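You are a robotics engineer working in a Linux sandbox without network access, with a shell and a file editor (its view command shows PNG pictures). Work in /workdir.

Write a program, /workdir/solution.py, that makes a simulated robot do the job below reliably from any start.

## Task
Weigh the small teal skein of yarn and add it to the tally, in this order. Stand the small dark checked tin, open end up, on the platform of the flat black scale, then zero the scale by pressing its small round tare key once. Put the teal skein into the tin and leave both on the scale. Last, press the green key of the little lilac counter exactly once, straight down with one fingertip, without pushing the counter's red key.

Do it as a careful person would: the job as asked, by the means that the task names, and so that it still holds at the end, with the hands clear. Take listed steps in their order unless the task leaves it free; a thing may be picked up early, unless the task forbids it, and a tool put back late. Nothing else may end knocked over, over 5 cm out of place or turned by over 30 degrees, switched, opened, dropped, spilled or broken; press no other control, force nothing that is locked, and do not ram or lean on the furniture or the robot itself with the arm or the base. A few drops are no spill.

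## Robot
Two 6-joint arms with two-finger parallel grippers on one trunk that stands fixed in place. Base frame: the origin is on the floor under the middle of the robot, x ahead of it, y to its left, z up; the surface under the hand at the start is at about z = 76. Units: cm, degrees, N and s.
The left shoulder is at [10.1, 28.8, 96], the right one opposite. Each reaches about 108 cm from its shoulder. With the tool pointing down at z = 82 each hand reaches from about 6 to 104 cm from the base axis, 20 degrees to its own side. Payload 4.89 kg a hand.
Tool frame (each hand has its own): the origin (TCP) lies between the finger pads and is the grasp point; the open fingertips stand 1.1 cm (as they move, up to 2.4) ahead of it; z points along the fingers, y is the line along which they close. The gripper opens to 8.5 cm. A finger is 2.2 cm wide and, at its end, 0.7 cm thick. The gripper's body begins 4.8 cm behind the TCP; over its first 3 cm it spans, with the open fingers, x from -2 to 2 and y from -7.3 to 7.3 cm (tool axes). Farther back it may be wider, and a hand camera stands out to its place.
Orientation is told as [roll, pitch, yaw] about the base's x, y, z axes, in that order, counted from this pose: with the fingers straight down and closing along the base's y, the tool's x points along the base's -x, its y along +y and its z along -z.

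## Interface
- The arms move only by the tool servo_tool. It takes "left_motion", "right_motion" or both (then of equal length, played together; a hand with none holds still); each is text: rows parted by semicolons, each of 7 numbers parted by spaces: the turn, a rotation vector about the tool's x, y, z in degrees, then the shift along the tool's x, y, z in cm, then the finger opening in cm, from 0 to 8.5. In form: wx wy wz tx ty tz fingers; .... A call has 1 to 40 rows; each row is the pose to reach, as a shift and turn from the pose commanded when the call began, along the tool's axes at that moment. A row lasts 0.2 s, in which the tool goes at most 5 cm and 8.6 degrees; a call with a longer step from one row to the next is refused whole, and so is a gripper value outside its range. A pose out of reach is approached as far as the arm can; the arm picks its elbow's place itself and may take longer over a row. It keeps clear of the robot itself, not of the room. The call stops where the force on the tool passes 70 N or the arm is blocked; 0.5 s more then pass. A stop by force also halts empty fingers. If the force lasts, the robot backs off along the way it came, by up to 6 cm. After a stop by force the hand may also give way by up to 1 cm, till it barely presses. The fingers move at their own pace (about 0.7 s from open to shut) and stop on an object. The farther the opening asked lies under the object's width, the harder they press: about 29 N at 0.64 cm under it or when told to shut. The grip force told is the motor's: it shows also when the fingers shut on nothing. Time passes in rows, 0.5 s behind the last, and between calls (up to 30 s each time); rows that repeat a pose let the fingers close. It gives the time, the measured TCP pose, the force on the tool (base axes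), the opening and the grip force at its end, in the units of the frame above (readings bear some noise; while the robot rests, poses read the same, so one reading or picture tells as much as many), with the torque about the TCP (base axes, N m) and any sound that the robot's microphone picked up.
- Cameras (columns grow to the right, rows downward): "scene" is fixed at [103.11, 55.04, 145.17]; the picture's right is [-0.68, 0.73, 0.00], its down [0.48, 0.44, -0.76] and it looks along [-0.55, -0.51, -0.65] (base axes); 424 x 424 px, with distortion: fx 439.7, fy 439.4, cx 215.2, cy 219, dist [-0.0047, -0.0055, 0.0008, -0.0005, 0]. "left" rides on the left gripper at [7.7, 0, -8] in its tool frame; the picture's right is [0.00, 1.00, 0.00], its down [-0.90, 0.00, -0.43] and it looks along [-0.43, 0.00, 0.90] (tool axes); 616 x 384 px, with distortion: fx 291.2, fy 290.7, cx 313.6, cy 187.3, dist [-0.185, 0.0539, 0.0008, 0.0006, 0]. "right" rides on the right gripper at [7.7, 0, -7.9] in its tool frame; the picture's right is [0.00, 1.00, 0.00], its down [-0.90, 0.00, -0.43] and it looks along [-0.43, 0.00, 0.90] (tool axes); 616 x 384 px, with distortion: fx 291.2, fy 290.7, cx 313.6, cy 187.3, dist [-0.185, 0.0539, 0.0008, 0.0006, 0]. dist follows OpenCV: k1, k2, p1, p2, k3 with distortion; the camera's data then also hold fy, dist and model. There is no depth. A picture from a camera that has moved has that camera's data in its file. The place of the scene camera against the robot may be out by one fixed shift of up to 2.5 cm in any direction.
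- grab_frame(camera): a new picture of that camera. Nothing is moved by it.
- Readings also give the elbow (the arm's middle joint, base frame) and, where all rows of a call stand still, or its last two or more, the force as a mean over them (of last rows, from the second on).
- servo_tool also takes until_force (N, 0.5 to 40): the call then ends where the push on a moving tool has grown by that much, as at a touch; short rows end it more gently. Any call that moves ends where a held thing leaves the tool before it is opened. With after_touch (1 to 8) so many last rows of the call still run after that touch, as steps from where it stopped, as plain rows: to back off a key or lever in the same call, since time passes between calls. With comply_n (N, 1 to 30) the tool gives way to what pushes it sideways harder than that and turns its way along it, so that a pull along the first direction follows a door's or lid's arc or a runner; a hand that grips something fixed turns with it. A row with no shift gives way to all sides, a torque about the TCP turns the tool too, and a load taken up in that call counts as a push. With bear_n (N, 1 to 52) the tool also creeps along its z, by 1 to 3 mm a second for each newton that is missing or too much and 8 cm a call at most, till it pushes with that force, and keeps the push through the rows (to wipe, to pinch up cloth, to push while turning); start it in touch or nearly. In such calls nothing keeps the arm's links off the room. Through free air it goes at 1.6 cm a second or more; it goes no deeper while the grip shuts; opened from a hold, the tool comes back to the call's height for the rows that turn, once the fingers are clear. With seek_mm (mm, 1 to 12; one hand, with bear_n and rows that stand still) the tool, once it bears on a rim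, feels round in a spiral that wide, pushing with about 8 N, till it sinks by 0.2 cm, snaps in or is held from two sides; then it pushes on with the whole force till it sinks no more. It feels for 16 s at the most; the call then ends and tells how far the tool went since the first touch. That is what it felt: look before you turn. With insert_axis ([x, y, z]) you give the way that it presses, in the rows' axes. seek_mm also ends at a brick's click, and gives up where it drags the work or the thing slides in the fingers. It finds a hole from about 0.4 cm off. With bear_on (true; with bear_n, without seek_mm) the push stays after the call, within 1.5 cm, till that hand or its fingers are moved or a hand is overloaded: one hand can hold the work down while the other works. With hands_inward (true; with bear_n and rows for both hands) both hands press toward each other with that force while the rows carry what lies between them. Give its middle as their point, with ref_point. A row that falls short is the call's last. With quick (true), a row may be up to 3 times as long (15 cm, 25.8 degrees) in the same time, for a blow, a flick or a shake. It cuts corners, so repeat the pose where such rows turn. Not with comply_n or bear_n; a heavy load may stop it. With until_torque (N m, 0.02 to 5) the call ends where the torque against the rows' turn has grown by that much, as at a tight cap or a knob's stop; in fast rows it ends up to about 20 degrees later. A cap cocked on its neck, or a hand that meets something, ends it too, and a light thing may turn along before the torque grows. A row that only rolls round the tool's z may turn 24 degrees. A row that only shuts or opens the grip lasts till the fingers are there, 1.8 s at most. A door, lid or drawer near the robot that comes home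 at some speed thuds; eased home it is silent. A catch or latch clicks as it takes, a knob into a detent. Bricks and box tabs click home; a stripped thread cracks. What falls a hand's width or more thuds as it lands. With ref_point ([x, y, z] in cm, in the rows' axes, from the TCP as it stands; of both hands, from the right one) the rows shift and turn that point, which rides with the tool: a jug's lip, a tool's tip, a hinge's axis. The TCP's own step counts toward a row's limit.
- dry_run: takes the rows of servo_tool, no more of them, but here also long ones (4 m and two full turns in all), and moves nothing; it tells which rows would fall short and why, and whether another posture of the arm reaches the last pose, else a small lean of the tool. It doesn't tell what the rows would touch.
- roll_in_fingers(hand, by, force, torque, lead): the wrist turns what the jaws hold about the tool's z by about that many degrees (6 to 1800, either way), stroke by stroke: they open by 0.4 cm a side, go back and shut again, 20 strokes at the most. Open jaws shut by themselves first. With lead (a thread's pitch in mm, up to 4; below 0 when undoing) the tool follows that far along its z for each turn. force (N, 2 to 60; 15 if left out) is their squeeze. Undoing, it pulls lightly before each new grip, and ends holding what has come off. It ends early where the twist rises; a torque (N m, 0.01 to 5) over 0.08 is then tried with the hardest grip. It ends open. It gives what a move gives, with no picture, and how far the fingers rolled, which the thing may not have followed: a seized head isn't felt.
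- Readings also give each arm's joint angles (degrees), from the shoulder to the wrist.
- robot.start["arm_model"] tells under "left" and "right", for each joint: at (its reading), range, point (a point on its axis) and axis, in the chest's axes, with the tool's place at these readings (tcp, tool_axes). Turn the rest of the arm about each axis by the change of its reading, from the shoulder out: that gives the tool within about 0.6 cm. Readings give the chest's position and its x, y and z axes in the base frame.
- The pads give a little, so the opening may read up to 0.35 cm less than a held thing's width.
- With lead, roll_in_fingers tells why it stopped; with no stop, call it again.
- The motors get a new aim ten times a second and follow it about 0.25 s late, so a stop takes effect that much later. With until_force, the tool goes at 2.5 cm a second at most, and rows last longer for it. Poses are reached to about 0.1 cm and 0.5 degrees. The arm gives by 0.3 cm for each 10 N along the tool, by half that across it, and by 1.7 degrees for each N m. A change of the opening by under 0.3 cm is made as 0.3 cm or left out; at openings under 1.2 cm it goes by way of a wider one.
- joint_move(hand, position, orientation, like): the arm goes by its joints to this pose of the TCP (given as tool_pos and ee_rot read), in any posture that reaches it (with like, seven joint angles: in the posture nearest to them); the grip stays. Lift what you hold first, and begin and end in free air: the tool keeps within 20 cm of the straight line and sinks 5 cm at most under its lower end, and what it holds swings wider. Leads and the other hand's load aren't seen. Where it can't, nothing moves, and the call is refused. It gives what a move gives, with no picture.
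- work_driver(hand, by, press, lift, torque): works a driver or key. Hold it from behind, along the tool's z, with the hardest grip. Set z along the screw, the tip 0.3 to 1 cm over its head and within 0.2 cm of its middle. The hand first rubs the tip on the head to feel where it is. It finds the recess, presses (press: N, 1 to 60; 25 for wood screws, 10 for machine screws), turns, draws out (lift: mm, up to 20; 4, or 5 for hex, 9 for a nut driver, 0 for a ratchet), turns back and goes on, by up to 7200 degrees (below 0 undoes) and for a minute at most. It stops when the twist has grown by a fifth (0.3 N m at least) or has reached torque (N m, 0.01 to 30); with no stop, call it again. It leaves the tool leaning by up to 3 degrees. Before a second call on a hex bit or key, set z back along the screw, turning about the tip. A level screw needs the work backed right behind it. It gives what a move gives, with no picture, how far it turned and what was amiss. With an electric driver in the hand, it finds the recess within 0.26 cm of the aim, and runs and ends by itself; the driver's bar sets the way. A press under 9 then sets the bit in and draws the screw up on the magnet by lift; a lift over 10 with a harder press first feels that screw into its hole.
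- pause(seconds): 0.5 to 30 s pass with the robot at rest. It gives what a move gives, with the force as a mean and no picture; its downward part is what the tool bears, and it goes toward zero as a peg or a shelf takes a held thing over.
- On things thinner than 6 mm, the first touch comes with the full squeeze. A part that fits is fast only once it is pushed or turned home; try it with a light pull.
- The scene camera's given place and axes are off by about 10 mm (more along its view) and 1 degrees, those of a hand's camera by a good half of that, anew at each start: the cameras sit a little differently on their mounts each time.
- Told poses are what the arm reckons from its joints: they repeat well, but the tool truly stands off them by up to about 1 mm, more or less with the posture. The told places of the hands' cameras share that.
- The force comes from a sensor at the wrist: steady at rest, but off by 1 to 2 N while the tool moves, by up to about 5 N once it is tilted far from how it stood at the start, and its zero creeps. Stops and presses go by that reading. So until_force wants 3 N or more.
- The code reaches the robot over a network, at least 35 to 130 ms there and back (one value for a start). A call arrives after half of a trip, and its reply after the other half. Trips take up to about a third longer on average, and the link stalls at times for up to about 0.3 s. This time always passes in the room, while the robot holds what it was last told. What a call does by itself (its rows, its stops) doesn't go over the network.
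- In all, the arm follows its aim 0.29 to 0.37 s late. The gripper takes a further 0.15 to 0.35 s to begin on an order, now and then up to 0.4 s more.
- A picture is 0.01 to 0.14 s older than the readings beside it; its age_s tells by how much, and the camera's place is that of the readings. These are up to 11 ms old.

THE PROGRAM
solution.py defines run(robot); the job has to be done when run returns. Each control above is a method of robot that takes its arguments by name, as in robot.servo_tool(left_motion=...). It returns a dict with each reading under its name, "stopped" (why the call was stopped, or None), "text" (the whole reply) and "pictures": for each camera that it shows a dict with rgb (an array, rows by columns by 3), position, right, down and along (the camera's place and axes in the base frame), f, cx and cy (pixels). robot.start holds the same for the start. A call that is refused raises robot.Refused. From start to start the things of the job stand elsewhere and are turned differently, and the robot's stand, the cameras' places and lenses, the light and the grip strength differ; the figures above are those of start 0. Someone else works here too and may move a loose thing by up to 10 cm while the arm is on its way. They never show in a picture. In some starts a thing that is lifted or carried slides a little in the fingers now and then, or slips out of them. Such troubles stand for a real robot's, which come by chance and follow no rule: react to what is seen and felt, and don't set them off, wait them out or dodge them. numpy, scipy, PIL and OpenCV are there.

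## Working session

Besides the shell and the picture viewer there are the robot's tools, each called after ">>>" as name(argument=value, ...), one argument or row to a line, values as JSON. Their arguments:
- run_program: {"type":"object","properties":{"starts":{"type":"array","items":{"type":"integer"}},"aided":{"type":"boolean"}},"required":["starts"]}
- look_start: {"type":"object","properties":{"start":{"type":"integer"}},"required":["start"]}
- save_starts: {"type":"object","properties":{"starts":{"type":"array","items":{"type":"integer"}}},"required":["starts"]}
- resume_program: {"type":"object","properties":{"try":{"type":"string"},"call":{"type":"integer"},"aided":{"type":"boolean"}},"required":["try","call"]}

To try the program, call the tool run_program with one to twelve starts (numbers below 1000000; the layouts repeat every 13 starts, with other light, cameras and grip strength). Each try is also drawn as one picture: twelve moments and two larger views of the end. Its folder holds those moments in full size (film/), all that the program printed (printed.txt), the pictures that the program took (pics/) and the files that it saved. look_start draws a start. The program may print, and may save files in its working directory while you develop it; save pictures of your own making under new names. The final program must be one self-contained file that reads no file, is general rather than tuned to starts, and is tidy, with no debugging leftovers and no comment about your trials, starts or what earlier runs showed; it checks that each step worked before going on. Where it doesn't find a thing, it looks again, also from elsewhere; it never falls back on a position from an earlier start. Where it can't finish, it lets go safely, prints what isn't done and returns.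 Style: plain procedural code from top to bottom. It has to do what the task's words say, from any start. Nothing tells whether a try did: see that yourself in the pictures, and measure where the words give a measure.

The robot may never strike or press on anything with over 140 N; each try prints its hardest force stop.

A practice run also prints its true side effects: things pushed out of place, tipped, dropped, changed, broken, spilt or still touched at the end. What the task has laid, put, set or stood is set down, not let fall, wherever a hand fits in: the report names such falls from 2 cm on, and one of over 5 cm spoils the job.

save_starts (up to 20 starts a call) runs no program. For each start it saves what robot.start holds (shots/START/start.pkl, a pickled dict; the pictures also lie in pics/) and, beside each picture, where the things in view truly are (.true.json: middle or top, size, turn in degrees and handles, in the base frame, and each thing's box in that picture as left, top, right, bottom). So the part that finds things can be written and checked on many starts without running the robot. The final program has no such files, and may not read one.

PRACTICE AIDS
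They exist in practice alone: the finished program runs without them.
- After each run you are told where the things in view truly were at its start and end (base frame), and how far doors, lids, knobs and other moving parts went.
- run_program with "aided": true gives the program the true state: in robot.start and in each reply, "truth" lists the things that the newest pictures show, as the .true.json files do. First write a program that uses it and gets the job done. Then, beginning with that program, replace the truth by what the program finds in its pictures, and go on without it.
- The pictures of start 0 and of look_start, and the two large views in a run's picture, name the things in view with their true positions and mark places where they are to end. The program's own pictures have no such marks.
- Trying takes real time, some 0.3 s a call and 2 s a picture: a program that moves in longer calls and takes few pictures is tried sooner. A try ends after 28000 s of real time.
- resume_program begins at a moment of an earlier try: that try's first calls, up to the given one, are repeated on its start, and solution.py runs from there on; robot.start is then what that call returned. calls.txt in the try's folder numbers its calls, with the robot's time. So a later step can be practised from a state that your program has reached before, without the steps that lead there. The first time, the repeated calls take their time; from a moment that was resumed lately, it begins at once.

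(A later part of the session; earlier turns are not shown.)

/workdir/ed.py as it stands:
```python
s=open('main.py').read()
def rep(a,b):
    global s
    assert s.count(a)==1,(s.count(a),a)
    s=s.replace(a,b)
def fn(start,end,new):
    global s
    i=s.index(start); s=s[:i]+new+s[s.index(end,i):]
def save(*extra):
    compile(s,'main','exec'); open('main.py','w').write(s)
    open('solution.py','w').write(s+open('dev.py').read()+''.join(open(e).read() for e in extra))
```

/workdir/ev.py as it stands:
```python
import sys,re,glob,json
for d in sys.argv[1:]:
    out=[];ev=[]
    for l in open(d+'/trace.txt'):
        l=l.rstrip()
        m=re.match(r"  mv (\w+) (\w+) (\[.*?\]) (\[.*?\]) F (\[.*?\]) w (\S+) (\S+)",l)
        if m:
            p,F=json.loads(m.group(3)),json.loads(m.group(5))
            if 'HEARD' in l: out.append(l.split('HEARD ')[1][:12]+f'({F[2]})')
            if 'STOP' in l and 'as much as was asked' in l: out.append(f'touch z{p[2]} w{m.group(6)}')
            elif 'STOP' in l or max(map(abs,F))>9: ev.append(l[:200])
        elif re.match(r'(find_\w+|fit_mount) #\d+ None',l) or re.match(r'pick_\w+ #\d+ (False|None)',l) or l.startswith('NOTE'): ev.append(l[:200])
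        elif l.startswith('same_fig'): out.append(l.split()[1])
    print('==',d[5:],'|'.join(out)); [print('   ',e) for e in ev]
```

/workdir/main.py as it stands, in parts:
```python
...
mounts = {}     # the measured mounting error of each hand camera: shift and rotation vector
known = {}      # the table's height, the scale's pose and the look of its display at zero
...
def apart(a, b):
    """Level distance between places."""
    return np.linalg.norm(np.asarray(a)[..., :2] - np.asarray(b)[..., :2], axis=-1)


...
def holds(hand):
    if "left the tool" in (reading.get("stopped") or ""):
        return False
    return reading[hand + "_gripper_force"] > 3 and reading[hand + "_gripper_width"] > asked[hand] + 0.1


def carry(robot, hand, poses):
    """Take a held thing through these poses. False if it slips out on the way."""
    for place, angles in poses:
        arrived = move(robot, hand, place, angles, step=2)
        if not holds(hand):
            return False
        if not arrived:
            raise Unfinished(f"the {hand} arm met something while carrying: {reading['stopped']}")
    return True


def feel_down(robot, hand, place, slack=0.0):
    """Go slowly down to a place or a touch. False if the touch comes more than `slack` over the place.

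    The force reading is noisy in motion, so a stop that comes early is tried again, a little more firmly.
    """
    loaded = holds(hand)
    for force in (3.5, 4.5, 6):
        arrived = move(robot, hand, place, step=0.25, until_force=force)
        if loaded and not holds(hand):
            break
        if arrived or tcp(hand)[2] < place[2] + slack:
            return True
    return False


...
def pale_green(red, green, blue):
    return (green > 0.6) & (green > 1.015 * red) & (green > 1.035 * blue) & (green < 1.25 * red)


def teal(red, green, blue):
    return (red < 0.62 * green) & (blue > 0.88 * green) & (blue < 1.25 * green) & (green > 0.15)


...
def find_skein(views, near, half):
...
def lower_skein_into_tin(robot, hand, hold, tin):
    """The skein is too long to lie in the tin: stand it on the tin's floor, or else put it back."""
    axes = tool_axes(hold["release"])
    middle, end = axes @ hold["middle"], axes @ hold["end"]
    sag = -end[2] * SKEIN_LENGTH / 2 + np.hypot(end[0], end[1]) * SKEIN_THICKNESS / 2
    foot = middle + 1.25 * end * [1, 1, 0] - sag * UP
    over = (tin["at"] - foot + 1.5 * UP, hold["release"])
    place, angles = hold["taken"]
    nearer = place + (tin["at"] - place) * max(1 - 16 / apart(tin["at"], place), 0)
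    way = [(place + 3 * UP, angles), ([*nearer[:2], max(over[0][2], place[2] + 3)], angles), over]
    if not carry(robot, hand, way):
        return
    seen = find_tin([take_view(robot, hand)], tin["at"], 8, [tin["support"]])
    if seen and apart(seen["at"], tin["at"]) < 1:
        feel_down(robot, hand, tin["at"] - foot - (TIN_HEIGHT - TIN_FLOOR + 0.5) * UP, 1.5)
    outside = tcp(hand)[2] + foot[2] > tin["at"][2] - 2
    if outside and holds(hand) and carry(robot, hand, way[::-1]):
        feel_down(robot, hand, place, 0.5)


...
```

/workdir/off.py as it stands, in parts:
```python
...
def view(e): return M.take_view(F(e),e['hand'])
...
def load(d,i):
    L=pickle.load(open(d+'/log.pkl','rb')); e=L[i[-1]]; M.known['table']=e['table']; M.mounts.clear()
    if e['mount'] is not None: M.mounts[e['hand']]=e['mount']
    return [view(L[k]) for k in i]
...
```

```bash
cd /workdir && cat > t4.py <<'EOF'
from off import *
from multiprocessing import Pool
TH=(.56,.62,.68,.74)
def job(d):
    cv2.setNumThreads(1)
    L=pickle.load(open(d+'/log.pkl','rb')); out={k:[] for k in TH}
    for i,e in enumerate(L):
        T=e['truth']
        if e['mount'] is None: continue
        if not(e['tag'] in('search','put_skein_in_tin') and L[i-1]['tag']==e['tag'] and L[i-1]['hand']==e['hand'] and abs(L[i-1]['pic']['tcp'][0]-e['pic']['tcp'][0])<1): continue
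        M.known['table']=e['table']; M.mounts[e['hand']]=e['mount']
        V=[view(L[i-1]),view(e)]; t=np.array(T['mini skein']['centre'])
        for k in TH:
            M.teal=lambda r,g,b:(r<k*g)&(b>.88*g)&(b<1.25*g)&(g>.15)
            s=M.find_skein(V,(61,3),45) if e['tag']=='search' else M.find_skein(V,t,18)
            out[k].append([0 if e['tag']=='search' else 1+(t[2]>80),*([np.nan]*4 if s is None else [*(s['at']-t),s['on_end']])])
    return d,{k:np.array(x) for k,x in out.items()}
if __name__=='__main__':
    R=Pool(2).map(job,sorted(sum([glob.glob(a) for a in sys.argv[1:]],[])))
    for k in TH:
        a=np.vstack([r[1][k] for r in R])
        for c in(0,1,2):
            b=a[a[:,0]==c,1:]; print(k,c,len(b),'miss',np.isnan(b[:,0]).sum(),np.nanmean(b,0),np.nanmin(b,0),np.nanmax(b,0))
EOF
time python3 t4.py 'runs/00[789]*'
```

```text
0.56 0 96 miss 12 [-0.05 -0.03 -0.02  0.14] [-0.38 -0.4  -0.7   0.  ] [0.29 0.19 0.94 1.  ]
0.56 1 29 miss 0 [-0.13  0.03 -0.05  0.  ] [-0.35 -0.2  -0.43  0.  ] [0.11 0.23 0.26 0.  ]
0.56 2 24 miss 0 [ 0.28 -0.05  0.92  1.  ] [ 0.17 -0.21  0.6   1.  ] [0.51 0.05 1.24 1.  ]
0.62 0 96 miss 12 [-0.02 -0.03  0.01  0.12] [-0.28 -0.35 -0.45  0.  ] [0.31 0.15 0.75 1.  ]
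0.62 1 29 miss 0 [-0.06  0.02  0.01  0.  ] [-0.2  -0.12 -0.24  0.  ] [0.1  0.12 0.23 0.  ]
0.62 2 24 miss 0 [ 0.16 -0.03  0.73  1.  ] [ 0.09 -0.19  0.59  1.  ] [0.31 0.07 0.9  1.  ]
0.68 0 96 miss 12 [-0.02 -0.02  0.02  0.1 ] [-0.24 -0.33 -0.43  0.  ] [0.23 0.14 0.78 1.  ]
0.68 1 29 miss 0 [-0.04  0.01  0.03  0.  ] [-0.17 -0.12 -0.18  0.  ] [0.11 0.09 0.22 0.  ]
0.68 2 24 miss 0 [ 0.14 -0.02  0.78  1.  ] [ 0.05 -0.17  0.61  1.  ] [0.26 0.07 0.92 1.  ]
0.74 0 96 miss 11 [-0.29  0.62  0.    0.07] [-23.04  -0.3   -3.26   0.  ] [ 0.21 54.04  0.83  1.  ]
0.74 1 29 miss 0 [-0.03  0.01  0.04  0.  ] [-0.16 -0.12 -0.15  0.  ] [0.12 0.09 0.22 0.  ]
0.74 2 24 miss 0 [ 0.13 -0.01  0.82  1.  ] [ 0.04 -0.16  0.64  1.  ] [0.24 0.08 0.97 1.  ]
real	0m48.826s
user	1m14.412s
sys	0m19.397s
```

```bash
cd /workdir && cat > e1.py <<'EOF'
from ed import *
rep("    return (green > 0.6) & (green > 1.015 * red) & (green > 1.035 * blue) & (green < 1.25 * red)\n",
    "    greenish = (green > 1.015 * np.maximum(red, blue)) & (green > 1.03 * (red + blue) / 2)\n    return greenish & (green > 0.6) & (green < 1.25 * red)\n")
rep("red < 0.62 * green","red < 0.65 * green")
rep("""        if not holds(hand):
            return False
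        if not arrived:""","""        if slipped(hand):
            return False
        if not arrived:""")
rep("""        if loaded and not holds(hand):
            break""","""        if loaded and slipped(hand):
            break""")
rep('''def carry(robot, hand, poses):''','''def slipped(hand):
    if not holds(hand):
        print(f"What the {hand} hand carried has slipped out; looking for it.")
    return not holds(hand)


def carry(robot, hand, poses):''')
rep("max(1 - 16 / apart(tin[\"at\"], place), 0)","(1 - 16 / max(apart(tin[\"at\"], place), 16))")
save()
EOF
python3 e1.py && python3 -m pyflakes main.py 2>&1 | head; awk 'length>120' main.py
```

```text
python3.13: No module named pyflakes
```

>>> run_program(
  starts=[201,202,203,204,205,206],
  aided=true,
)

```text
start 201: the program ran to its end; ended at 278 s after 223 calls; force stops 0; side effects: none; picture: runs/011_start201/film.png
truly, at the start (base frame, cm): pin tin middle [51.7, 13.7, 78.2], turned -33.0 degrees; yarn scale pan top [71.8, -6.0, 77.8], turned -90.0 degrees; yarn scale tare button middle [61.4, -11.5, 77.9], slid to -0.0 (shut 0.0, open 0.2); mini skein middle [50.0, -6.5, 77.6], turned 161.0 degrees; pin tin top [51.7, 13.7, 76.4], turned -33.0 degrees; count key middle [67.2, 27.8, 78.6], slid to -0.0 (shut 0.0, open 0.3); zero key middle [67.2, 24.0, 78.6], slid to -0.0 (shut 0.0, open 0.3); knitting mill crank middle [58.0, 40.8, 93.7], turned to 0.0 degrees (shut 0.0, open 360.0); needle ring middle [58.0, 57.0, 100.0], turned to 0.0 degrees (shut 0.0, open 360.0); back shaft knob middle [86.8, 56.7, 90.6], slid to -0.0 (shut 0.0, open 3.5); front shaft knob middle [90.2, 55.3, 90.6], slid to -0.0 (shut 0.0, open 3.5); winder core middle [50.5, -30.5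, 79.2], turned to 0.0 degrees (shut 0.0, open 360.0); yarn ball middle [52.0, 35.0, 79.9], turned -145.0 degrees; ball winder crank middle [44.4, -41.0, 83.2], turned to 0.0 degrees (shut 0.0, open 360.0); row counter middle [68.3, 26.0, 77.1], turned -90.0 degrees; loom beater middle [97.0, 56.0, 92.4], turned to 0.0 degrees (shut 0.0, open 32.0)
truly, at the end (base frame, cm): pin tin middle [71.7, -6.2, 80.0], turned -33.0 degrees; yarn scale pan top [71.8, -6.0, 77.8], turned -90.0 degrees; yarn scale tare button middle [61.4, -11.5, 77.9], slid to -0.0 (shut 0.0, open 0.2); mini skein middle [71.6, -6.5, 81.6], turned -104.0 degrees; pin tin top [71.7, -6.2, 78.2], turned -33.0 degrees; count key middle [67.2, 27.8, 78.6], slid to -0.0 (shut 0.0, open 0.3); zero key middle [67.2, 24.0, 78.6], slid to -0.0 (shut 0.0, open 0.3); knitting mill crank middle [58.0, 40.8, 93.7], turned to 0.0 degrees (shut 0.0, open 360.0); row counter middle [68.3, 26.0, 77.1], turned -90.0 degrees; yarn ball middle [52.0, 35.0, 79.9], turned -145.0 degrees; crochet hook middle [70.3, 14.0, 76.5], turned -80.0 degrees; needle ring middle [58.0, 57.0, 100.0], turned to 0.0 degrees (shut 0.0, open 360.0); ball winder crank middle [44.4, -41.0, 83.2], turned to 0.0 degrees (shut 0.0, open 360.0); back shaft knob middle [86.8, 56.7, 90.6], slid to -0.0 (shut 0.0, open 3.5); front shaft knob middle [90.2, 55.3, 90.6], slid to -0.0 (shut 0.0, open 3.5); winder core middle [50.5, -30.5, 79.2], turned to 0.0 degrees (shut 0.0, open 360.0)
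truly, parts that move: yarn scale tare button slides from 0 (shut) to 2 (open) mm: -0 at the start, -0 to 2 on the way, -0 at the end; count key slides from 0 (shut) to 3 (open) mm: -0 at the start, -0 to 3 on the way, -0 at the end; zero key slides from 0 (shut) to 3 (open) mm: -0 at the start, -0 to -0 on the way, -0 at the end; knitting mill crank turns from 0 (shut) to 360 (open) degrees: 0 at the start, 0 to 0 on the way, 0 at the end; needle ring turns from 0 (shut) to 360 (open) degrees: 0 at the start, 0 to 0 on the way, 0 at the end; back shaft knob slides from 0 (shut) to 35 (open) mm: -0 at the start, -0 to -0 on the way, -0 at the end; front shaft knob slides from 0 (shut) to 35 (open) mm: -0 at the start, -0 to -0 on the way, -0 at the end; winder core turns from 0 (shut) to 360 (open) degrees: 0 at the start, 0 to 0 on the way, 0 at the end
Done: the skein is weighed in the tin and counted.

start 202: the program ran to its end; ended at 279 s after 235 calls; force stops 0; side effects: none; picture: runs/011_start202/film.png
truly, at the start (base frame, cm): pin tin middle [49.7, 19.0, 78.2], turned 153.0 degrees; yarn scale pan top [71.8, -4.7, 77.8], turned -90.0 degrees; yarn scale tare button middle [61.4, -10.2, 77.9], slid to -0.0 (shut 0.0, open 0.2); mini skein middle [74.4, 8.6, 77.6], turned 28.0 degrees; pin tin top [49.7, 19.0, 76.4], turned 153.0 degrees; count key middle [67.2, 29.1, 78.6], slid to -0.0 (shut 0.0, open 0.3); zero key middle [67.2, 25.3, 78.6], slid to -0.0 (shut 0.0, open 0.3); knitting mill crank middle [58.0, 40.8, 93.7], turned to 0.0 degrees (shut 0.0, open 360.0); yarn ball middle [52.0, 35.0, 79.9], turned -145.0 degrees; needle ring middle [58.0, 57.0, 100.0], turned to 0.0 degrees (shut 0.0, open 360.0); row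 counter middle [68.3, 27.3, 77.1], turned -90.0 degrees; crochet hook middle [70.3, 15.3, 76.5], turned -80.0 degrees; yarn scale middle [70.0, -4.7, 76.9], turned -90.0 degrees; winder core middle [50.5, -30.5, 79.2], turned to 0.0 degrees (shut 0.0, open 360.0); ball winder crank middle [44.4, -41.0, 83.2], turned to 0.0 degrees (shut 0.0, open 360.0)
truly, at the end (base frame, cm): pin tin middle [71.8, -4.8, 80.0], turned 153.0 degrees; yarn scale pan top [71.8, -4.7, 77.8], turned -90.0 degrees; yarn scale tare button middle [61.4, -10.2, 77.9], slid to -0.0 (shut 0.0, open 0.2); mini skein middle [71.8, -4.6, 81.6], turned -90.0 degrees; pin tin top [71.8, -4.8, 78.2], turned 153.0 degrees; count key middle [67.2, 29.1, 78.6], slid to -0.0 (shut 0.0, open 0.3); zero key middle [67.2, 25.3, 78.6], slid to -0.0 (shut 0.0, open 0.3); knitting mill crank middle [58.0, 40.8, 93.7], turned to 0.0 degrees (shut 0.0, open 360.0); row counter middle [68.3, 27.3, 77.1], turned -90.0 degrees; yarn ball middle [52.0, 35.0, 79.9], turned -145.0 degrees; crochet hook middle [70.3, 15.3, 76.5], turned -80.0 degrees; needle ring middle [58.0, 57.0, 100.0], turned to 0.0 degrees (shut 0.0, open 360.0); ball winder crank middle [44.4, -41.0, 83.2], turned to 0.0 degrees (shut 0.0, open 360.0); back shaft knob middle [86.8, 58.0, 90.6], slid to -0.0 (shut 0.0, open 3.5); front shaft knob middle [90.2, 56.6, 90.6], slid to -0.0 (shut 0.0, open 3.5); winder core middle [50.5, -30.5, 79.2], turned to 0.0 degrees (shut 0.0, open 360.0)
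truly, parts that move: yarn scale tare button slides from 0 (shut) to 2 (open) mm: -0 at the start, -0 to 2 on the way, -0 at the end; count key slides from 0 (shut) to 3 (open) mm: -0 at the start, -0 to 3 on the way, -0 at the end; zero key slides from 0 (shut) to 3 (open) mm: -0 at the start, -0 to -0 on the way, -0 at the end; knitting mill crank turns from 0 (shut) to 360 (open) degrees: 0 at the start, 0 to 0 on the way, 0 at the end; needle ring turns from 0 (shut) to 360 (open) degrees: 0 at the start, 0 to 0 on the way, 0 at the end; winder core turns from 0 (shut) to 360 (open) degrees: 0 at the start, 0 to 0 on the way, 0 at the end; ball winder crank turns from 0 (shut) to 360 (open) degrees: 0 at the start, 0 to 0 on the way, 0 at the end; carder crank turns from 0 (shut) to 360 (open) degrees: 0 at the start, 0 to 0 on the way, 0 at the end
Done: the skein is weighed in the tin and counted.

start 203: the program ran to its end; ended at 255 s after 220 calls; force stops 0; side effects: none; picture: runs/011_start203/film.png
truly, at the start (base frame, cm): pin tin middle [47.1, 7.7, 78.2], turned 172.0 degrees; yarn scale pan top [71.8, -16.7, 77.8], turned -90.0 degrees; yarn scale tare button middle [61.4, -22.2, 77.9], slid to -0.0 (shut 0.0, open 0.2); mini skein middle [46.2, -8.0, 77.6], turned 156.0 degrees; pin tin top [47.1, 7.7, 76.4], turned 172.0 degrees; count key middle [67.2, 17.1, 78.6], slid to -0.0 (shut 0.0, open 0.3); zero key middle [67.2, 13.3, 78.6], slid to -0.0 (shut 0.0, open 0.3); knitting mill crank middle [58.0, 35.8, 93.7], turned to 0.0 degrees (shut 0.0, open 360.0); yarn ball middle [52.0, 30.0, 79.9], turned -145.0 degrees; row counter middle [68.3, 15.3, 77.1], turned -90.0 degrees; winder core middle [50.5, -35.5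, 79.2], turned to 0.0 degrees (shut 0.0, open 360.0); needle ring middle [58.0, 52.0, 100.0], turned to 0.0 degrees (shut 0.0, open 360.0); yarn scale middle [70.0, -16.7, 76.9], turned -90.0 degrees; ball winder crank middle [44.4, -46.0, 83.2], turned to 0.0 degrees (shut 0.0, open 360.0); crochet hook middle [70.3, 3.3, 76.5], turned -80.0 degrees; carder crank middle [95.0, -27.9, 87.0], turned to 0.0 degrees (shut 0.0, open 360.0)
truly, at the end (base frame, cm): pin tin middle [71.8, -16.7, 80.0], turned 174.0 degrees; yarn scale pan top [71.8, -16.7, 77.8], turned -90.0 degrees; yarn scale tare button middle [61.4, -22.2, 77.9], slid to -0.0 (shut 0.0, open 0.2); mini skein middle [71.8, -16.2, 81.6], turned -88.0 degrees; pin tin top [71.8, -16.7, 78.2], turned 174.0 degrees; count key middle [67.2, 17.1, 78.6], slid to -0.0 (shut 0.0, open 0.3); zero key middle [67.2, 13.3, 78.6], slid to -0.0 (shut 0.0, open 0.3); knitting mill crank middle [58.0, 35.8, 93.7], turned to 0.0 degrees (shut 0.0, open 360.0); row counter middle [68.3, 15.3, 77.1], turned -90.0 degrees; crochet hook middle [70.3, 3.3, 76.5], turned -80.0 degrees; yarn ball middle [52.0, 30.0, 79.9], turned -145.0 degrees; ball winder crank middle [44.4, -46.0, 83.2], turned to 0.0 degrees (shut 0.0, open 360.0); needle ring middle [58.0, 52.0, 100.0], turned to 0.0 degrees (shut 0.0, open 360.0); back shaft knob middle [86.8, 46.0, 90.6], slid to -0.0 (shut 0.0, open 3.5); winder core middle [50.5, -35.5, 79.2], turned to 0.0 degrees (shut 0.0, open 360.0); front shaft knob middle [90.2, 44.6, 90.6], slid to -0.0 (shut 0.0, open 3.5)
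truly, parts that move: yarn scale tare button slides from 0 (shut) to 2 (open) mm: -0 at the start, -0 to 2 on the way, -0 at the end; count key slides from 0 (shut) to 3 (open) mm: -0 at the start, -0 to 3 on the way, -0 at the end; zero key slides from 0 (shut) to 3 (open) mm: -0 at the start, -0 to -0 on the way, -0 at the end; knitting mill crank turns from 0 (shut) to 360 (open) degrees: 0 at the start, 0 to 0 on the way, 0 at the end; winder core turns from 0 (shut) to 360 (open) degrees: 0 at the start, 0 to 0 on the way, 0 at the end; needle ring turns from 0 (shut) to 360 (open) degrees: 0 at the start, 0 to 0 on the way, 0 at the end; ball winder crank turns from 0 (shut) to 360 (open) degrees: 0 at the start, 0 to 0 on the way, 0 at the end; carder crank turns from 0 (shut) to 360 (open) degrees: 0 at the start, 0 to 0 on the way, 0 at the end
Done: the skein is weighed in the tin and counted.

start 204: the program ran to its end; ended at 264 s after 221 calls; force stops 0; side effects: none; picture: runs/011_start204/film.png
truly, at the start (base frame, cm): pin tin middle [56.7, 8.5, 78.2], turned 70.0 degrees; yarn scale pan top [71.8, -11.6, 77.8], turned -90.0 degrees; yarn scale tare button middle [61.4, -17.1, 77.9], slid to -0.0 (shut 0.0, open 0.2); mini skein middle [47.6, -6.9, 77.6], turned 88.0 degrees; pin tin top [56.7, 8.5, 76.4], turned 70.0 degrees; count key middle [67.2, 22.2, 78.6], slid to -0.0 (shut 0.0, open 0.3); zero key middle [67.2, 18.4, 78.6], slid to -0.0 (shut 0.0, open 0.3); knitting mill crank middle [58.0, 35.9, 93.7], turned to 0.0 degrees (shut 0.0, open 360.0); yarn guide middle [43.7, 49.2, 96.4], slid to -0.0 (shut 0.0, open 1.2); yarn ball middle [52.0, 30.0, 79.9], turned -145.0 degrees; needle ring middle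 [58.0, 52.0, 100.0], turned to 0.0 degrees (shut 0.0, open 360.0); winder core middle [50.5, -35.5, 79.2], turned to 0.0 degrees (shut 0.0, open 360.0); yarn scale middle [70.0, -11.6, 76.9], turned -90.0 degrees; row counter middle [68.2, 20.4, 77.1], turned -90.0 degrees; ball winder crank middle [44.4, -46.0, 83.2], turned to 0.0 degrees (shut 0.0, open 360.0); crochet hook middle [70.3, 8.5, 76.5], turned -80.0 degrees
truly, at the end (base frame, cm): pin tin middle [71.7, -11.5, 80.0], turned 70.0 degrees; yarn scale pan top [71.8, -11.6, 77.8], turned -90.0 degrees; yarn scale tare button middle [61.4, -17.1, 77.9], slid to -0.0 (shut 0.0, open 0.2); mini skein middle [71.7, -11.7, 81.6], turned -97.0 degrees; pin tin top [71.7, -11.5, 78.2], turned 70.0 degrees; count key middle [67.2, 22.2, 78.6], slid to -0.0 (shut 0.0, open 0.3); zero key middle [67.2, 18.4, 78.6], slid to -0.0 (shut 0.0, open 0.3); knitting mill crank middle [58.0, 35.9, 93.7], turned to 0.0 degrees (shut 0.0, open 360.0); row counter middle [68.3, 20.4, 77.1], turned -90.0 degrees; yarn ball middle [52.0, 30.0, 79.9], turned -145.0 degrees; crochet hook middle [70.3, 8.5, 76.5], turned -80.0 degrees; ball winder crank middle [44.4, -46.0, 83.2], turned to 0.0 degrees (shut 0.0, open 360.0); back shaft knob middle [86.8, 51.1, 90.6], slid to -0.0 (shut 0.0, open 3.5); winder core middle [50.5, -35.5, 79.2], turned to 0.0 degrees (shut 0.0, open 360.0); front shaft knob middle [90.2, 49.7, 90.6], slid to -0.0 (shut 0.0, open 3.5); yarn scale middle [70.0, -11.6, 76.9], turned -90.0 degrees
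truly, parts that move: yarn scale tare button slides from 0 (shut) to 2 (open) mm: -0 at the start, -0 to 2 on the way, -0 at the end; count key slides from 0 (shut) to 3 (open) mm: -0 at the start, -0 to 3 on the way, -0 at the end; zero key slides from 0 (shut) to 3 (open) mm: -0 at the start, -0 to -0 on the way, -0 at the end; knitting mill crank turns from 0 (shut) to 360 (open) degrees: 0 at the start, 0 to 0 on the way, 0 at the end; yarn guide slides from 0 (shut) to 12 (open) mm: -0 at the start, -0 to -0 on the way, -0 at the end; needle ring turns from 0 (shut) to 360 (open) degrees: 0 at the start, 0 to 0 on the way, 0 at the end; winder core turns from 0 (shut) to 360 (open) degrees: 0 at the start, 0 to 0 on the way, 0 at the end; ball winder crank turns from 0 (shut) to 360 (open) degrees: 0 at the start, 0 to 0 on the way, 0 at the end
Done: the skein is weighed in the tin and counted.

start 205: the program ran to its end; ended at 298 s after 240 calls; force stops 0; side effects: none; picture: runs/011_start205/film.png
truly, at the start (base frame, cm): pin tin middle [50.7, 9.1, 78.2], turned -89.0 degrees; yarn scale pan top [76.8, -10.7, 77.8], turned -90.0 degrees; yarn scale tare button middle [66.4, -16.2, 77.9], slid to -0.0 (shut 0.0, open 0.2); mini skein middle [60.9, 13.4, 77.6], turned 68.0 degrees; pin tin top [50.7, 9.1, 76.4], turned -89.0 degrees; count key middle [72.2, 23.1, 78.6], slid to -0.0 (shut 0.0, open 0.3); zero key middle [72.2, 19.3, 78.6], slid to -0.0 (shut 0.0, open 0.3); knitting mill crank middle [63.0, 40.8, 93.7], turned to 0.0 degrees (shut 0.0, open 360.0); yarn ball middle [57.0, 35.0, 79.9], turned -145.0 degrees; winder core middle [55.5, -30.5, 79.2], turned to 0.0 degrees (shut 0.0, open 360.0); yarn scale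 middle [75.0, -10.7, 76.9], turned -90.0 degrees; needle ring middle [63.0, 57.0, 100.0], turned to 0.0 degrees (shut 0.0, open 360.0); ball winder crank middle [49.4, -41.0, 83.2], turned to 0.0 degrees (shut 0.0, open 360.0); row counter middle [73.3, 21.3, 77.1], turned -90.0 degrees; crochet hook middle [75.3, 9.3, 76.5], turned -80.0 degrees; carder crank middle [100.0, -22.9, 87.0], turned to 0.0 degrees (shut 0.0, open 360.0)
truly, at the end (base frame, cm): pin tin middle [76.8, -10.6, 80.0], turned -90.0 degrees; yarn scale pan top [76.8, -10.7, 77.8], turned -90.0 degrees; yarn scale tare button middle [66.4, -16.2, 77.9], slid to -0.0 (shut 0.0, open 0.2); mini skein middle [76.9, -11.0, 81.6], turned -85.0 degrees; pin tin top [76.8, -10.6, 78.2], turned -90.0 degrees; count key middle [72.2, 23.1, 78.6], slid to -0.0 (shut 0.0, open 0.3); zero key middle [72.2, 19.3, 78.6], slid to -0.0 (shut 0.0, open 0.3); row counter middle [73.2, 21.3, 77.1], turned -90.0 degrees; crochet hook middle [75.3, 9.3, 76.5], turned -80.0 degrees; yarn ball middle [57.0, 35.0, 79.9], turned -145.0 degrees; ball winder crank middle [49.4, -41.0, 83.2], turned to 0.0 degrees (shut 0.0, open 360.0); back shaft knob middle [91.8, 52.0, 90.6], slid to -0.0 (shut 0.0, open 3.5); front shaft knob middle [95.2, 50.6, 90.6], slid to -0.0 (shut 0.0, open 3.5); winder core middle [55.5, -30.5, 79.2], turned to 0.0 degrees (shut 0.0, open 360.0); yarn scale middle [75.0, -10.7, 76.9], turned -90.0 degrees; table loom middle [102.5, 51.3, 91.0], turned 90.0 degrees
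truly, parts that move: yarn scale tare button slides from 0 (shut) to 2 (open) mm: -0 at the start, -0 to 2 on the way, -0 at the end; count key slides from 0 (shut) to 3 (open) mm: -0 at the start, -0 to 3 on the way, -0 at the end; zero key slides from 0 (shut) to 3 (open) mm: -0 at the start, -0 to -0 on the way, -0 at the end; knitting mill crank turns from 0 (shut) to 360 (open) degrees: 0 at the start, 0 to 0 on the way, 0 at the end; winder core turns from 0 (shut) to 360 (open) degrees: 0 at the start, 0 to 0 on the way, 0 at the end; needle ring turns from 0 (shut) to 360 (open) degrees: 0 at the start, 0 to 0 on the way, 0 at the end; ball winder crank turns from 0 (shut) to 360 (open) degrees: 0 at the start, 0 to 0 on the way, 0 at the end; carder crank turns from 0 (shut) to 360 (open) degrees: 0 at the start, 0 to 0 on the way, 0 at the end
Done: the skein is weighed in the tin and counted.

start 206: the program ran to its end; ended at 254 s after 224 calls; force stops 0; side effects: none; picture: runs/011_start206/film.png
truly, at the start (base frame, cm): pin tin middle [47.1, 22.2, 78.2], turned -158.0 degrees; yarn scale pan top [71.8, -1.5, 77.8], turned -90.0 degrees; yarn scale tare button middle [61.4, -7.0, 77.9], slid to -0.0 (shut 0.0, open 0.2); mini skein middle [48.7, 9.3, 77.6], turned -171.0 degrees; pin tin top [47.1, 22.2, 76.4], turned -158.0 degrees; count key middle [67.2, 32.3, 78.6], slid to -0.0 (shut 0.0, open 0.3); zero key middle [67.2, 28.5, 78.6], slid to -0.0 (shut 0.0, open 0.3); knitting mill crank middle [58.0, 45.8, 93.7], turned to 0.0 degrees (shut 0.0, open 360.0); needle ring middle [58.0, 62.0, 100.0], turned to 0.0 degrees (shut 0.0, open 360.0); yarn ball middle [52.0, 40.0, 79.9], turned -145.0 degrees;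 row counter middle [68.3, 30.5, 77.1], turned -90.0 degrees; winder core middle [50.5, -25.5, 79.2], turned to 0.0 degrees (shut 0.0, open 360.0); ball winder crank middle [44.4, -36.0, 83.2], turned to 0.0 degrees (shut 0.0, open 360.0); crochet hook middle [70.3, 18.5, 76.5], turned -80.0 degrees; yarn scale middle [70.0, -1.5, 76.9], turned -90.0 degrees; back shaft knob middle [86.8, 61.2, 90.6], slid to -0.0 (shut 0.0, open 3.5)
truly, at the end (base frame, cm): pin tin middle [71.8, -1.6, 80.0], turned -158.0 degrees; yarn scale pan top [71.8, -1.5, 77.8], turned -90.0 degrees; yarn scale tare button middle [61.4, -7.0, 77.9], slid to -0.0 (shut 0.0, open 0.2); mini skein middle [71.7, -1.8, 81.6], turned 74.0 degrees; pin tin top [71.8, -1.6, 78.2], turned -158.0 degrees; count key middle [67.2, 32.3, 78.6], slid to -0.0 (shut 0.0, open 0.3); zero key middle [67.2, 28.5, 78.6], slid to -0.0 (shut 0.0, open 0.3); knitting mill crank middle [58.0, 45.8, 93.7], turned to 0.0 degrees (shut 0.0, open 360.0); row counter middle [68.3, 30.5, 77.1], turned -90.0 degrees; yarn ball middle [52.0, 40.0, 79.9], turned -145.0 degrees; crochet hook middle [70.3, 18.5, 76.5], turned -80.0 degrees; ball winder crank middle [44.4, -36.0, 83.2], turned to 0.0 degrees (shut 0.0, open 360.0); back shaft knob middle [86.8, 61.2, 90.6], slid to -0.0 (shut 0.0, open 3.5); front shaft knob middle [90.2, 59.8, 90.6], slid to -0.0 (shut 0.0, open 3.5); winder core middle [50.5, -25.5, 79.2], turned to 0.0 degrees (shut 0.0, open 360.0); yarn scale middle [70.0, -1.5, 76.9], turned -90.0 degrees
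truly, parts that move: yarn scale tare button slides from 0 (shut) to 2 (open) mm: -0 at the start, -0 to 2 on the way, -0 at the end; count key slides from 0 (shut) to 3 (open) mm: -0 at the start, -0 to 3 on the way, -0 at the end; zero key slides from 0 (shut) to 3 (open) mm: -0 at the start, -0 to -0 on the way, -0 at the end; knitting mill crank turns from 0 (shut) to 360 (open) degrees: 0 at the start, 0 to 0 on the way, 0 at the end; needle ring turns from 0 (shut) to 360 (open) degrees: 0 at the start, 0 to 0 on the way, 0 at the end; winder core turns from 0 (shut) to 360 (open) degrees: 0 at the start, 0 to 0 on the way, 0 at the end; ball winder crank turns from 0 (shut) to 360 (open) degrees: 0 at the start, 0 to 0 on the way, 0 at the end; back shaft knob slides from 0 (shut) to 35 (open) mm: -0 at the start, -0 to -0 on the way, -0 at the end
Done: the skein is weighed in the tin and counted.
```

```bash
cd /workdir && python3 ev.py runs/011_*; python3 - <<'EOF'
import ast,re
s=open('main.py').read(); t=ast.parse(s)
names=[n.name for n in t.body if isinstance(n,(ast.FunctionDef,ast.ClassDef))]
for n in t.body:
    if isinstance(n,ast.Assign):
        for x in ast.walk(n.targets[0]):
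            if isinstance(x,ast.Name): names.append(x.id)
print([n for n in names if len(re.findall(r'\b'+n+r'\b',s))<2])
EOF
```

```text
== 011_start201 touch z80.44 w7.52|0.254|click(5.3)|0.995|touch z84.02 w2.35|0.217|click(3.9)|0.628
== 011_start202 touch z80.33 w7.6|0.25|click(4.7)|0.993|touch z84.21 w2.36|0.21|click(3.2)|0.62
== 011_start203 touch z80.87 w7.23|0.246|click(4.6)|0.997|touch z84.0 w2.38|0.207|click(5.1)|0.607
== 011_start204 touch z80.44 w7.59|0.258|click(4.0)|0.995|touch z84.05 w2.32|0.216|click(2.6)|0.628
== 011_start205 touch z80.32 w7.33|0.26|click(2.6)|0.992|touch z84.04 w2.4|0.214|click(5.6)|0.628
    pick_skein #33 False
== 011_start206 touch z80.41 w7.49|0.235|click(3.1)|0.998|touch z83.98 w2.5|0.193|click(3.2)|0.61
[]
```

View /workdir/runs/011_start202/film.png

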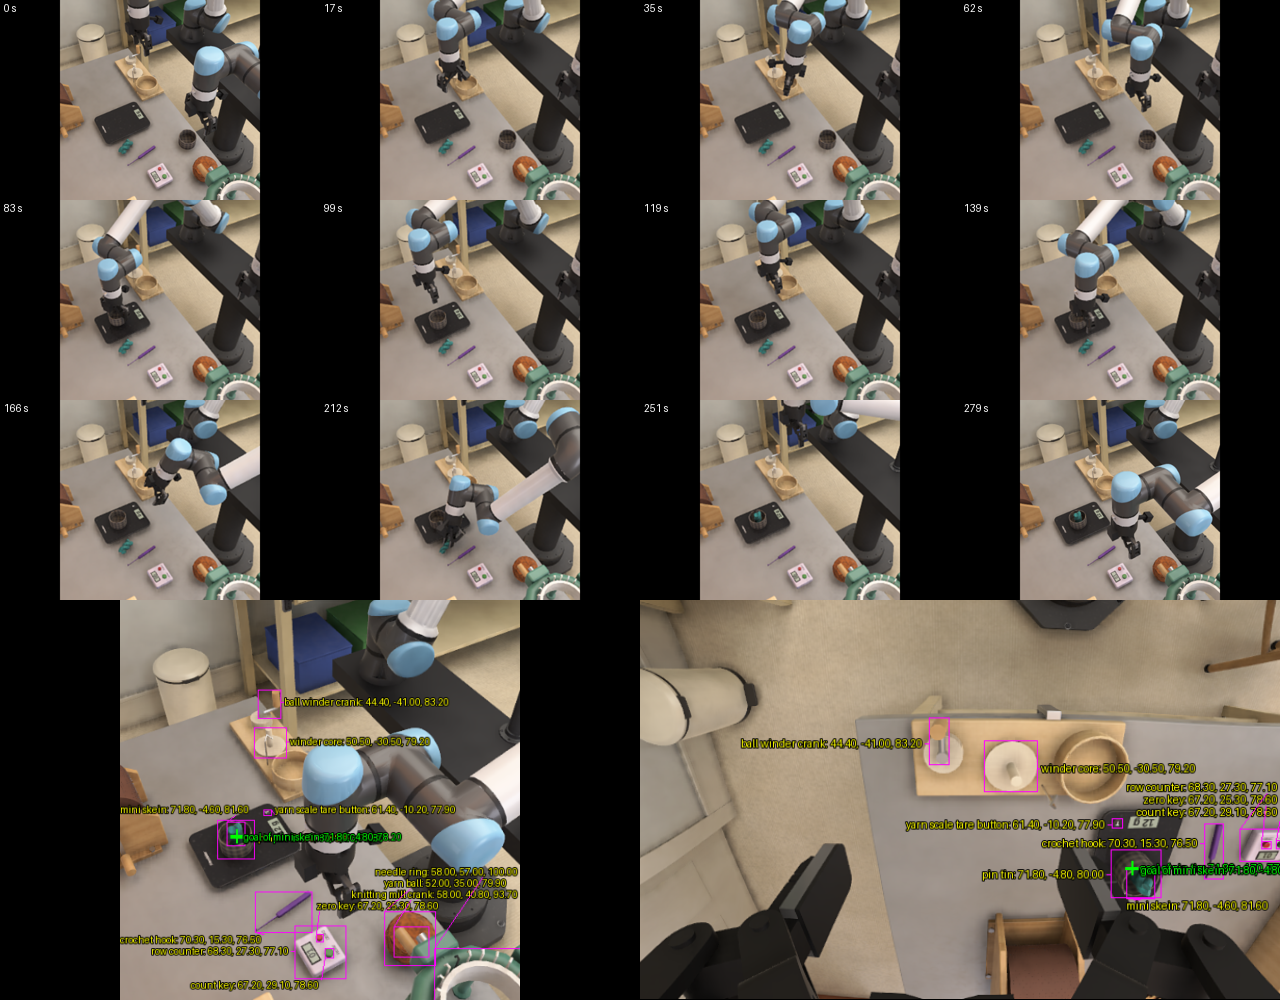

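```bash
cd /workdir && cp main.py solution.py && grep -n "open(\|pickle\|truth" solution.py; md5sum solution.py
```

```text
68f0fc5453d1d8bf3475578afbccc905  solution.py
```

>>> run_program(
  starts=[2001,2002,2003,2004,2005,2006,2007,2008,2009,2010,2011,2012],
  aided=false,
)

```text
start 2001: the program ran to its end; ended at 263 s after 220 calls; force stops 0; side effects: none; picture: runs/012_start2001/film.png
truly, at the start (base frame, cm): pin tin middle [47.6, 14.4, 78.2], turned 100.0 degrees; yarn scale pan top [71.8, -11.4, 77.8], turned -90.0 degrees; yarn scale tare button middle [61.4, -16.9, 77.9], slid to -0.0 (shut 0.0, open 0.2); mini skein middle [53.6, 5.5, 77.6], turned -28.0 degrees; pin tin top [47.6, 14.4, 76.4], turned 100.0 degrees; count key middle [67.2, 22.4, 78.6], slid to -0.0 (shut 0.0, open 0.3); zero key middle [67.2, 18.6, 78.6], slid to -0.0 (shut 0.0, open 0.3); knitting mill crank middle [58.0, 35.8, 93.7], turned to 0.0 degrees (shut 0.0, open 360.0); needle ring middle [58.0, 52.0, 100.0], turned to 0.0 degrees (shut 0.0, open 360.0); yarn scale middle [70.0, -11.4, 76.9], turned -90.0 degrees; yarn ball middle [52.0, 30.0, 79.9], turned -145.0 degrees; winder core middle [50.5, -35.5, 79.2], turned to 0.0 degrees (shut 0.0, open 360.0); back shaft knob middle [86.8, 51.3, 90.6], slid to -0.0 (shut 0.0, open 3.5); row counter middle [68.3, 20.6, 77.1], turned -90.0 degrees; front shaft knob middle [90.2, 49.9, 90.6], slid to -0.0 (shut 0.0, open 3.5); crochet hook middle [70.3, 8.6, 76.5], turned -80.0 degrees
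truly, at the end (base frame, cm): pin tin middle [71.9, -11.3, 80.0], turned 101.0 degrees; yarn scale pan top [71.8, -11.4, 77.8], turned -90.0 degrees; yarn scale tare button middle [61.4, -16.9, 77.9], slid to -0.0 (shut 0.0, open 0.2); mini skein middle [71.8, -11.9, 81.6], turned 83.0 degrees; pin tin top [71.9, -11.3, 78.2], turned 101.0 degrees; count key middle [67.2, 22.4, 78.6], slid to -0.0 (shut 0.0, open 0.3); zero key middle [67.2, 18.6, 78.6], slid to -0.0 (shut 0.0, open 0.3); knitting mill crank middle [58.0, 35.8, 93.7], turned to 0.0 degrees (shut 0.0, open 360.0); row counter middle [68.3, 20.6, 77.1], turned -90.0 degrees; yarn ball middle [52.0, 30.0, 79.9], turned -145.0 degrees; crochet hook middle [70.3, 8.6, 76.5], turned -80.0 degrees; ball winder crank middle [44.4, -46.0, 83.2], turned to 0.0 degrees (shut 0.0, open 360.0); back shaft knob middle [86.8, 51.3, 90.6], slid to -0.0 (shut 0.0, open 3.5); winder core middle [50.5, -35.5, 79.2], turned to 0.0 degrees (shut 0.0, open 360.0); front shaft knob middle [90.2, 49.9, 90.6], slid to -0.0 (shut 0.0, open 3.5); yarn scale middle [70.0, -11.4, 76.9], turned -90.0 degrees
truly, parts that move: yarn scale tare button slides from 0 (shut) to 2 (open) mm: -0 at the start, -0 to 1.6 on the way, -0 at the end; count key slides from 0 (shut) to 3 (open) mm: -0 at the start, -0 to 3 on the way, -0 at the end; zero key slides from 0 (shut) to 3 (open) mm: -0 at the start, -0 to -0 on the way, -0 at the end; knitting mill crank turns from 0 (shut) to 360 (open) degrees: 0 at the start, 0 to 0 on the way, 0 at the end; needle ring turns from 0 (shut) to 360 (open) degrees: 0 at the start, 0 to 0 on the way, 0 at the end; winder core turns from 0 (shut) to 360 (open) degrees: 0 at the start, 0 to 0 on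 the way, 0 at the end; back shaft knob slides from 0 (shut) to 35 (open) mm: -0 at the start, -0 to -0 on the way, -0 at the end; front shaft knob slides from 0 (shut) to 35 (open) mm: -0 at the start, -0 to -0 on the way, -0 at the end
Done: the skein is weighed in the tin and counted.

start 2002: the program ran to its end; ended at 284 s after 223 calls; force stops 0; side effects: none; picture: runs/012_start2002/film.png
truly, at the start (base frame, cm): pin tin middle [53.9, 21.1, 78.2], turned 11.0 degrees; yarn scale pan top [76.8, -3.9, 77.8], turned -90.0 degrees; yarn scale tare button middle [66.4, -9.4, 77.9], slid to -0.0 (shut 0.0, open 0.2); mini skein middle [54.3, 8.7, 77.6], turned -13.0 degrees; pin tin top [53.9, 21.1, 76.4], turned 11.0 degrees; count key middle [72.2, 29.9, 78.6], slid to -0.0 (shut 0.0, open 0.3); zero key middle [72.2, 26.1, 78.6], slid to -0.0 (shut 0.0, open 0.3); knitting mill crank middle [63.0, 45.9, 93.7], turned to 0.0 degrees (shut 0.0, open 360.0); yarn ball middle [57.0, 40.0, 79.9], turned -145.0 degrees; winder core middle [55.5, -25.5, 79.2], turned to 0.0 degrees (shut 0.0, open 360.0); ball winder crank middle [49.4, -36.0, 83.2], turned to 0.0 degrees (shut 0.0, open 360.0); needle ring middle [63.0, 62.0, 100.0], turned to 0.0 degrees (shut 0.0, open 360.0); row counter middle [73.2, 28.1, 77.1], turned -90.0 degrees; yarn scale middle [75.0, -3.9, 76.9], turned -90.0 degrees; crochet hook middle [75.3, 16.2, 76.5], turned -80.0 degrees
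truly, at the end (base frame, cm): pin tin middle [76.8, -4.0, 80.0], turned 11.0 degrees; yarn scale pan top [76.8, -3.9, 77.8], turned -90.0 degrees; yarn scale tare button middle [66.4, -9.4, 77.9], slid to -0.0 (shut 0.0, open 0.2); mini skein middle [76.7, -4.3, 81.6], turned 66.0 degrees; pin tin top [76.8, -4.0, 78.2], turned 11.0 degrees; count key middle [72.2, 29.9, 78.6], slid to -0.0 (shut 0.0, open 0.3); zero key middle [72.2, 26.1, 78.6], slid to -0.0 (shut 0.0, open 0.3); row counter middle [73.3, 28.1, 77.1], turned -90.0 degrees; yarn ball middle [57.0, 40.0, 79.9], turned -145.0 degrees; crochet hook middle [75.3, 16.2, 76.5], turned -80.0 degrees; ball winder crank middle [49.4, -36.0, 83.2], turned to 0.0 degrees (shut 0.0, open 360.0); back shaft knob middle [91.8, 58.8, 90.6], slid to -0.0 (shut 0.0, open 3.5); front shaft knob middle [95.2, 57.4, 90.6], slid to -0.0 (shut 0.0, open 3.5); winder core middle [55.5, -25.5, 79.2], turned to 0.0 degrees (shut 0.0, open 360.0); yarn scale middle [75.0, -3.9, 76.9], turned -90.0 degrees; loom beater middle [102.0, 58.1, 92.4], turned to 0.0 degrees (shut 0.0, open 32.0)
truly, parts that move: yarn scale tare button slides from 0 (shut) to 2 (open) mm: -0 at the start, -0 to 2 on the way, -0 at the end; count key slides from 0 (shut) to 3 (open) mm: -0 at the start, -0 to 3 on the way, -0 at the end; zero key slides from 0 (shut) to 3 (open) mm: -0 at the start, -0 to -0 on the way, -0 at the end; knitting mill crank turns from 0 (shut) to 360 (open) degrees: 0 at the start, 0 to 0 on the way, 0 at the end; winder core turns from 0 (shut) to 360 (open) degrees: 0 at the start, 0 to 0 on the way, 0 at the end; ball winder crank turns from 0 (shut) to 360 (open) degrees: 0 at the start, 0 to 0 on the way,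 0 at the end; needle ring turns from 0 (shut) to 360 (open) degrees: 0 at the start, 0 to 0 on the way, 0 at the end; carder crank turns from 0 (shut) to 360 (open) degrees: 0 at the start, 0 to 0 on the way, 0 at the end
Done: the skein is weighed in the tin and counted.

start 2003: the program ran to its end; ended at 268 s after 223 calls; force stops 0; side effects: none; picture: runs/012_start2003/film.png
truly, at the start (base frame, cm): pin tin middle [50.8, 16.8, 78.2], turned -122.0 degrees; yarn scale pan top [66.8, -10.1, 77.8], turned -90.0 degrees; yarn scale tare button middle [56.4, -15.6, 77.9], slid to -0.0 (shut 0.0, open 0.2); mini skein middle [41.4, 2.2, 77.6], turned -176.0 degrees; pin tin top [50.8, 16.8, 76.4], turned -122.0 degrees; count key middle [62.2, 23.7, 78.6], slid to -0.0 (shut 0.0, open 0.3); zero key middle [62.2, 19.9, 78.6], slid to -0.0 (shut 0.0, open 0.3); knitting mill crank middle [53.0, 40.8, 93.7], turned to 0.0 degrees (shut 0.0, open 360.0); winder core middle [45.5, -30.5, 79.2], turned to 0.0 degrees (shut 0.0, open 360.0); yarn ball middle [47.0, 35.0, 79.9], turned -145.0 degrees; row counter middle [63.3, 21.9, 77.1], turned -90.0 degrees; yarn scale middle [65.0, -10.1, 76.9], turned -90.0 degrees; ball winder crank middle [39.4, -41.0, 83.2], turned to 0.0 degrees (shut 0.0, open 360.0); crochet hook middle [65.3, 9.9, 76.5], turned -80.0 degrees; back shaft knob middle [81.8, 52.6, 90.6], slid to -0.0 (shut 0.0, open 3.5); front shaft knob middle [85.2, 51.2, 90.6], slid to -0.0 (shut 0.0, open 3.5)
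truly, at the end (base frame, cm): pin tin middle [66.8, -10.0, 80.0], turned -122.0 degrees; yarn scale pan top [66.8, -10.1, 77.8], turned -90.0 degrees; yarn scale tare button middle [56.4, -15.6, 77.9], slid to -0.0 (shut 0.0, open 0.2); mini skein middle [66.7, -10.0, 81.6], turned -9.0 degrees; pin tin top [66.8, -10.0, 78.2], turned -122.0 degrees; count key middle [62.2, 23.7, 78.6], slid to -0.0 (shut 0.0, open 0.3); zero key middle [62.2, 19.9, 78.6], slid to -0.0 (shut 0.0, open 0.3); knitting mill crank middle [53.0, 40.8, 93.7], turned to 0.0 degrees (shut 0.0, open 360.0); row counter middle [63.2, 21.9, 77.1], turned -90.0 degrees; crochet hook middle [65.3, 9.9, 76.5], turned -80.0 degrees; yarn ball middle [47.0, 35.0, 79.9], turned -145.0 degrees; ball winder crank middle [39.4, -41.0, 83.2], turned to 0.0 degrees (shut 0.0, open 360.0); back shaft knob middle [81.8, 52.6, 90.6], slid to -0.0 (shut 0.0, open 3.5); winder core middle [45.5, -30.5, 79.2], turned to 0.0 degrees (shut 0.0, open 360.0); front shaft knob middle [85.2, 51.2, 90.6], slid to -0.0 (shut 0.0, open 3.5); yarn scale middle [65.0, -10.1, 76.9], turned -90.0 degrees
truly, parts that move: yarn scale tare button slides from 0 (shut) to 2 (open) mm: -0 at the start, -0 to 1.9 on the way, -0 at the end; count key slides from 0 (shut) to 3 (open) mm: -0 at the start, -0 to 3 on the way, -0 at the end; zero key slides from 0 (shut) to 3 (open) mm: -0 at the start, -0 to -0 on the way, -0 at the end; knitting mill crank turns from 0 (shut) to 360 (open) degrees: 0 at the start, 0 to 0 on the way, 0 at the end; winder core turns from 0 (shut) to 360 (open) degrees: 0 at the start, 0 to 0 on the way, 0 at the end; ball winder crank turns from 0 (shut) to 360 (open) degrees: 0 at the start,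 0 to 0 on the way, 0 at the end; back shaft knob slides from 0 (shut) to 35 (open) mm: -0 at the start, -0 to -0 on the way, -0 at the end; front shaft knob slides from 0 (shut) to 35 (open) mm: -0 at the start, -0 to -0 on the way, -0 at the end
Done: the skein is weighed in the tin and counted.

start 2004: the program ran to its end; ended at 274 s after 236 calls; force stops 0; side effects: none; picture: runs/012_start2004/film.png
truly, at the start (base frame, cm): pin tin middle [54.3, 27.0, 78.2], turned -87.0 degrees; yarn scale pan top [71.8, -1.1, 77.8], turned -90.0 degrees; yarn scale tare button middle [61.4, -6.6, 77.9], slid to -0.0 (shut 0.0, open 0.2); mini skein middle [46.1, 1.3, 77.6], turned 55.0 degrees; pin tin top [54.3, 27.0, 76.4], turned -87.0 degrees; count key middle [67.2, 32.7, 78.6], slid to -0.0 (shut 0.0, open 0.3); zero key middle [67.2, 28.9, 78.6], slid to -0.0 (shut 0.0, open 0.3); knitting mill crank middle [58.0, 45.8, 93.7], turned to 0.0 degrees (shut 0.0, open 360.0); needle ring middle [58.0, 62.0, 100.0], turned to 0.0 degrees (shut 0.0, open 360.0); yarn ball middle [52.0, 40.0, 79.9], turned -145.0 degrees; back shaft knob middle [86.8, 61.6, 90.6], slid to -0.0 (shut 0.0, open 3.5); winder core middle [50.5, -25.5, 79.2], turned to 0.0 degrees (shut 0.0, open 360.0); row counter middle [68.3, 30.9, 77.1], turned -90.0 degrees; yarn scale middle [70.0, -1.1, 76.9], turned -90.0 degrees; front shaft knob middle [90.2, 60.2, 90.6], slid to -0.0 (shut 0.0, open 3.5); ball winder crank middle [44.4, -36.0, 83.2], turned to 0.0 degrees (shut 0.0, open 360.0)
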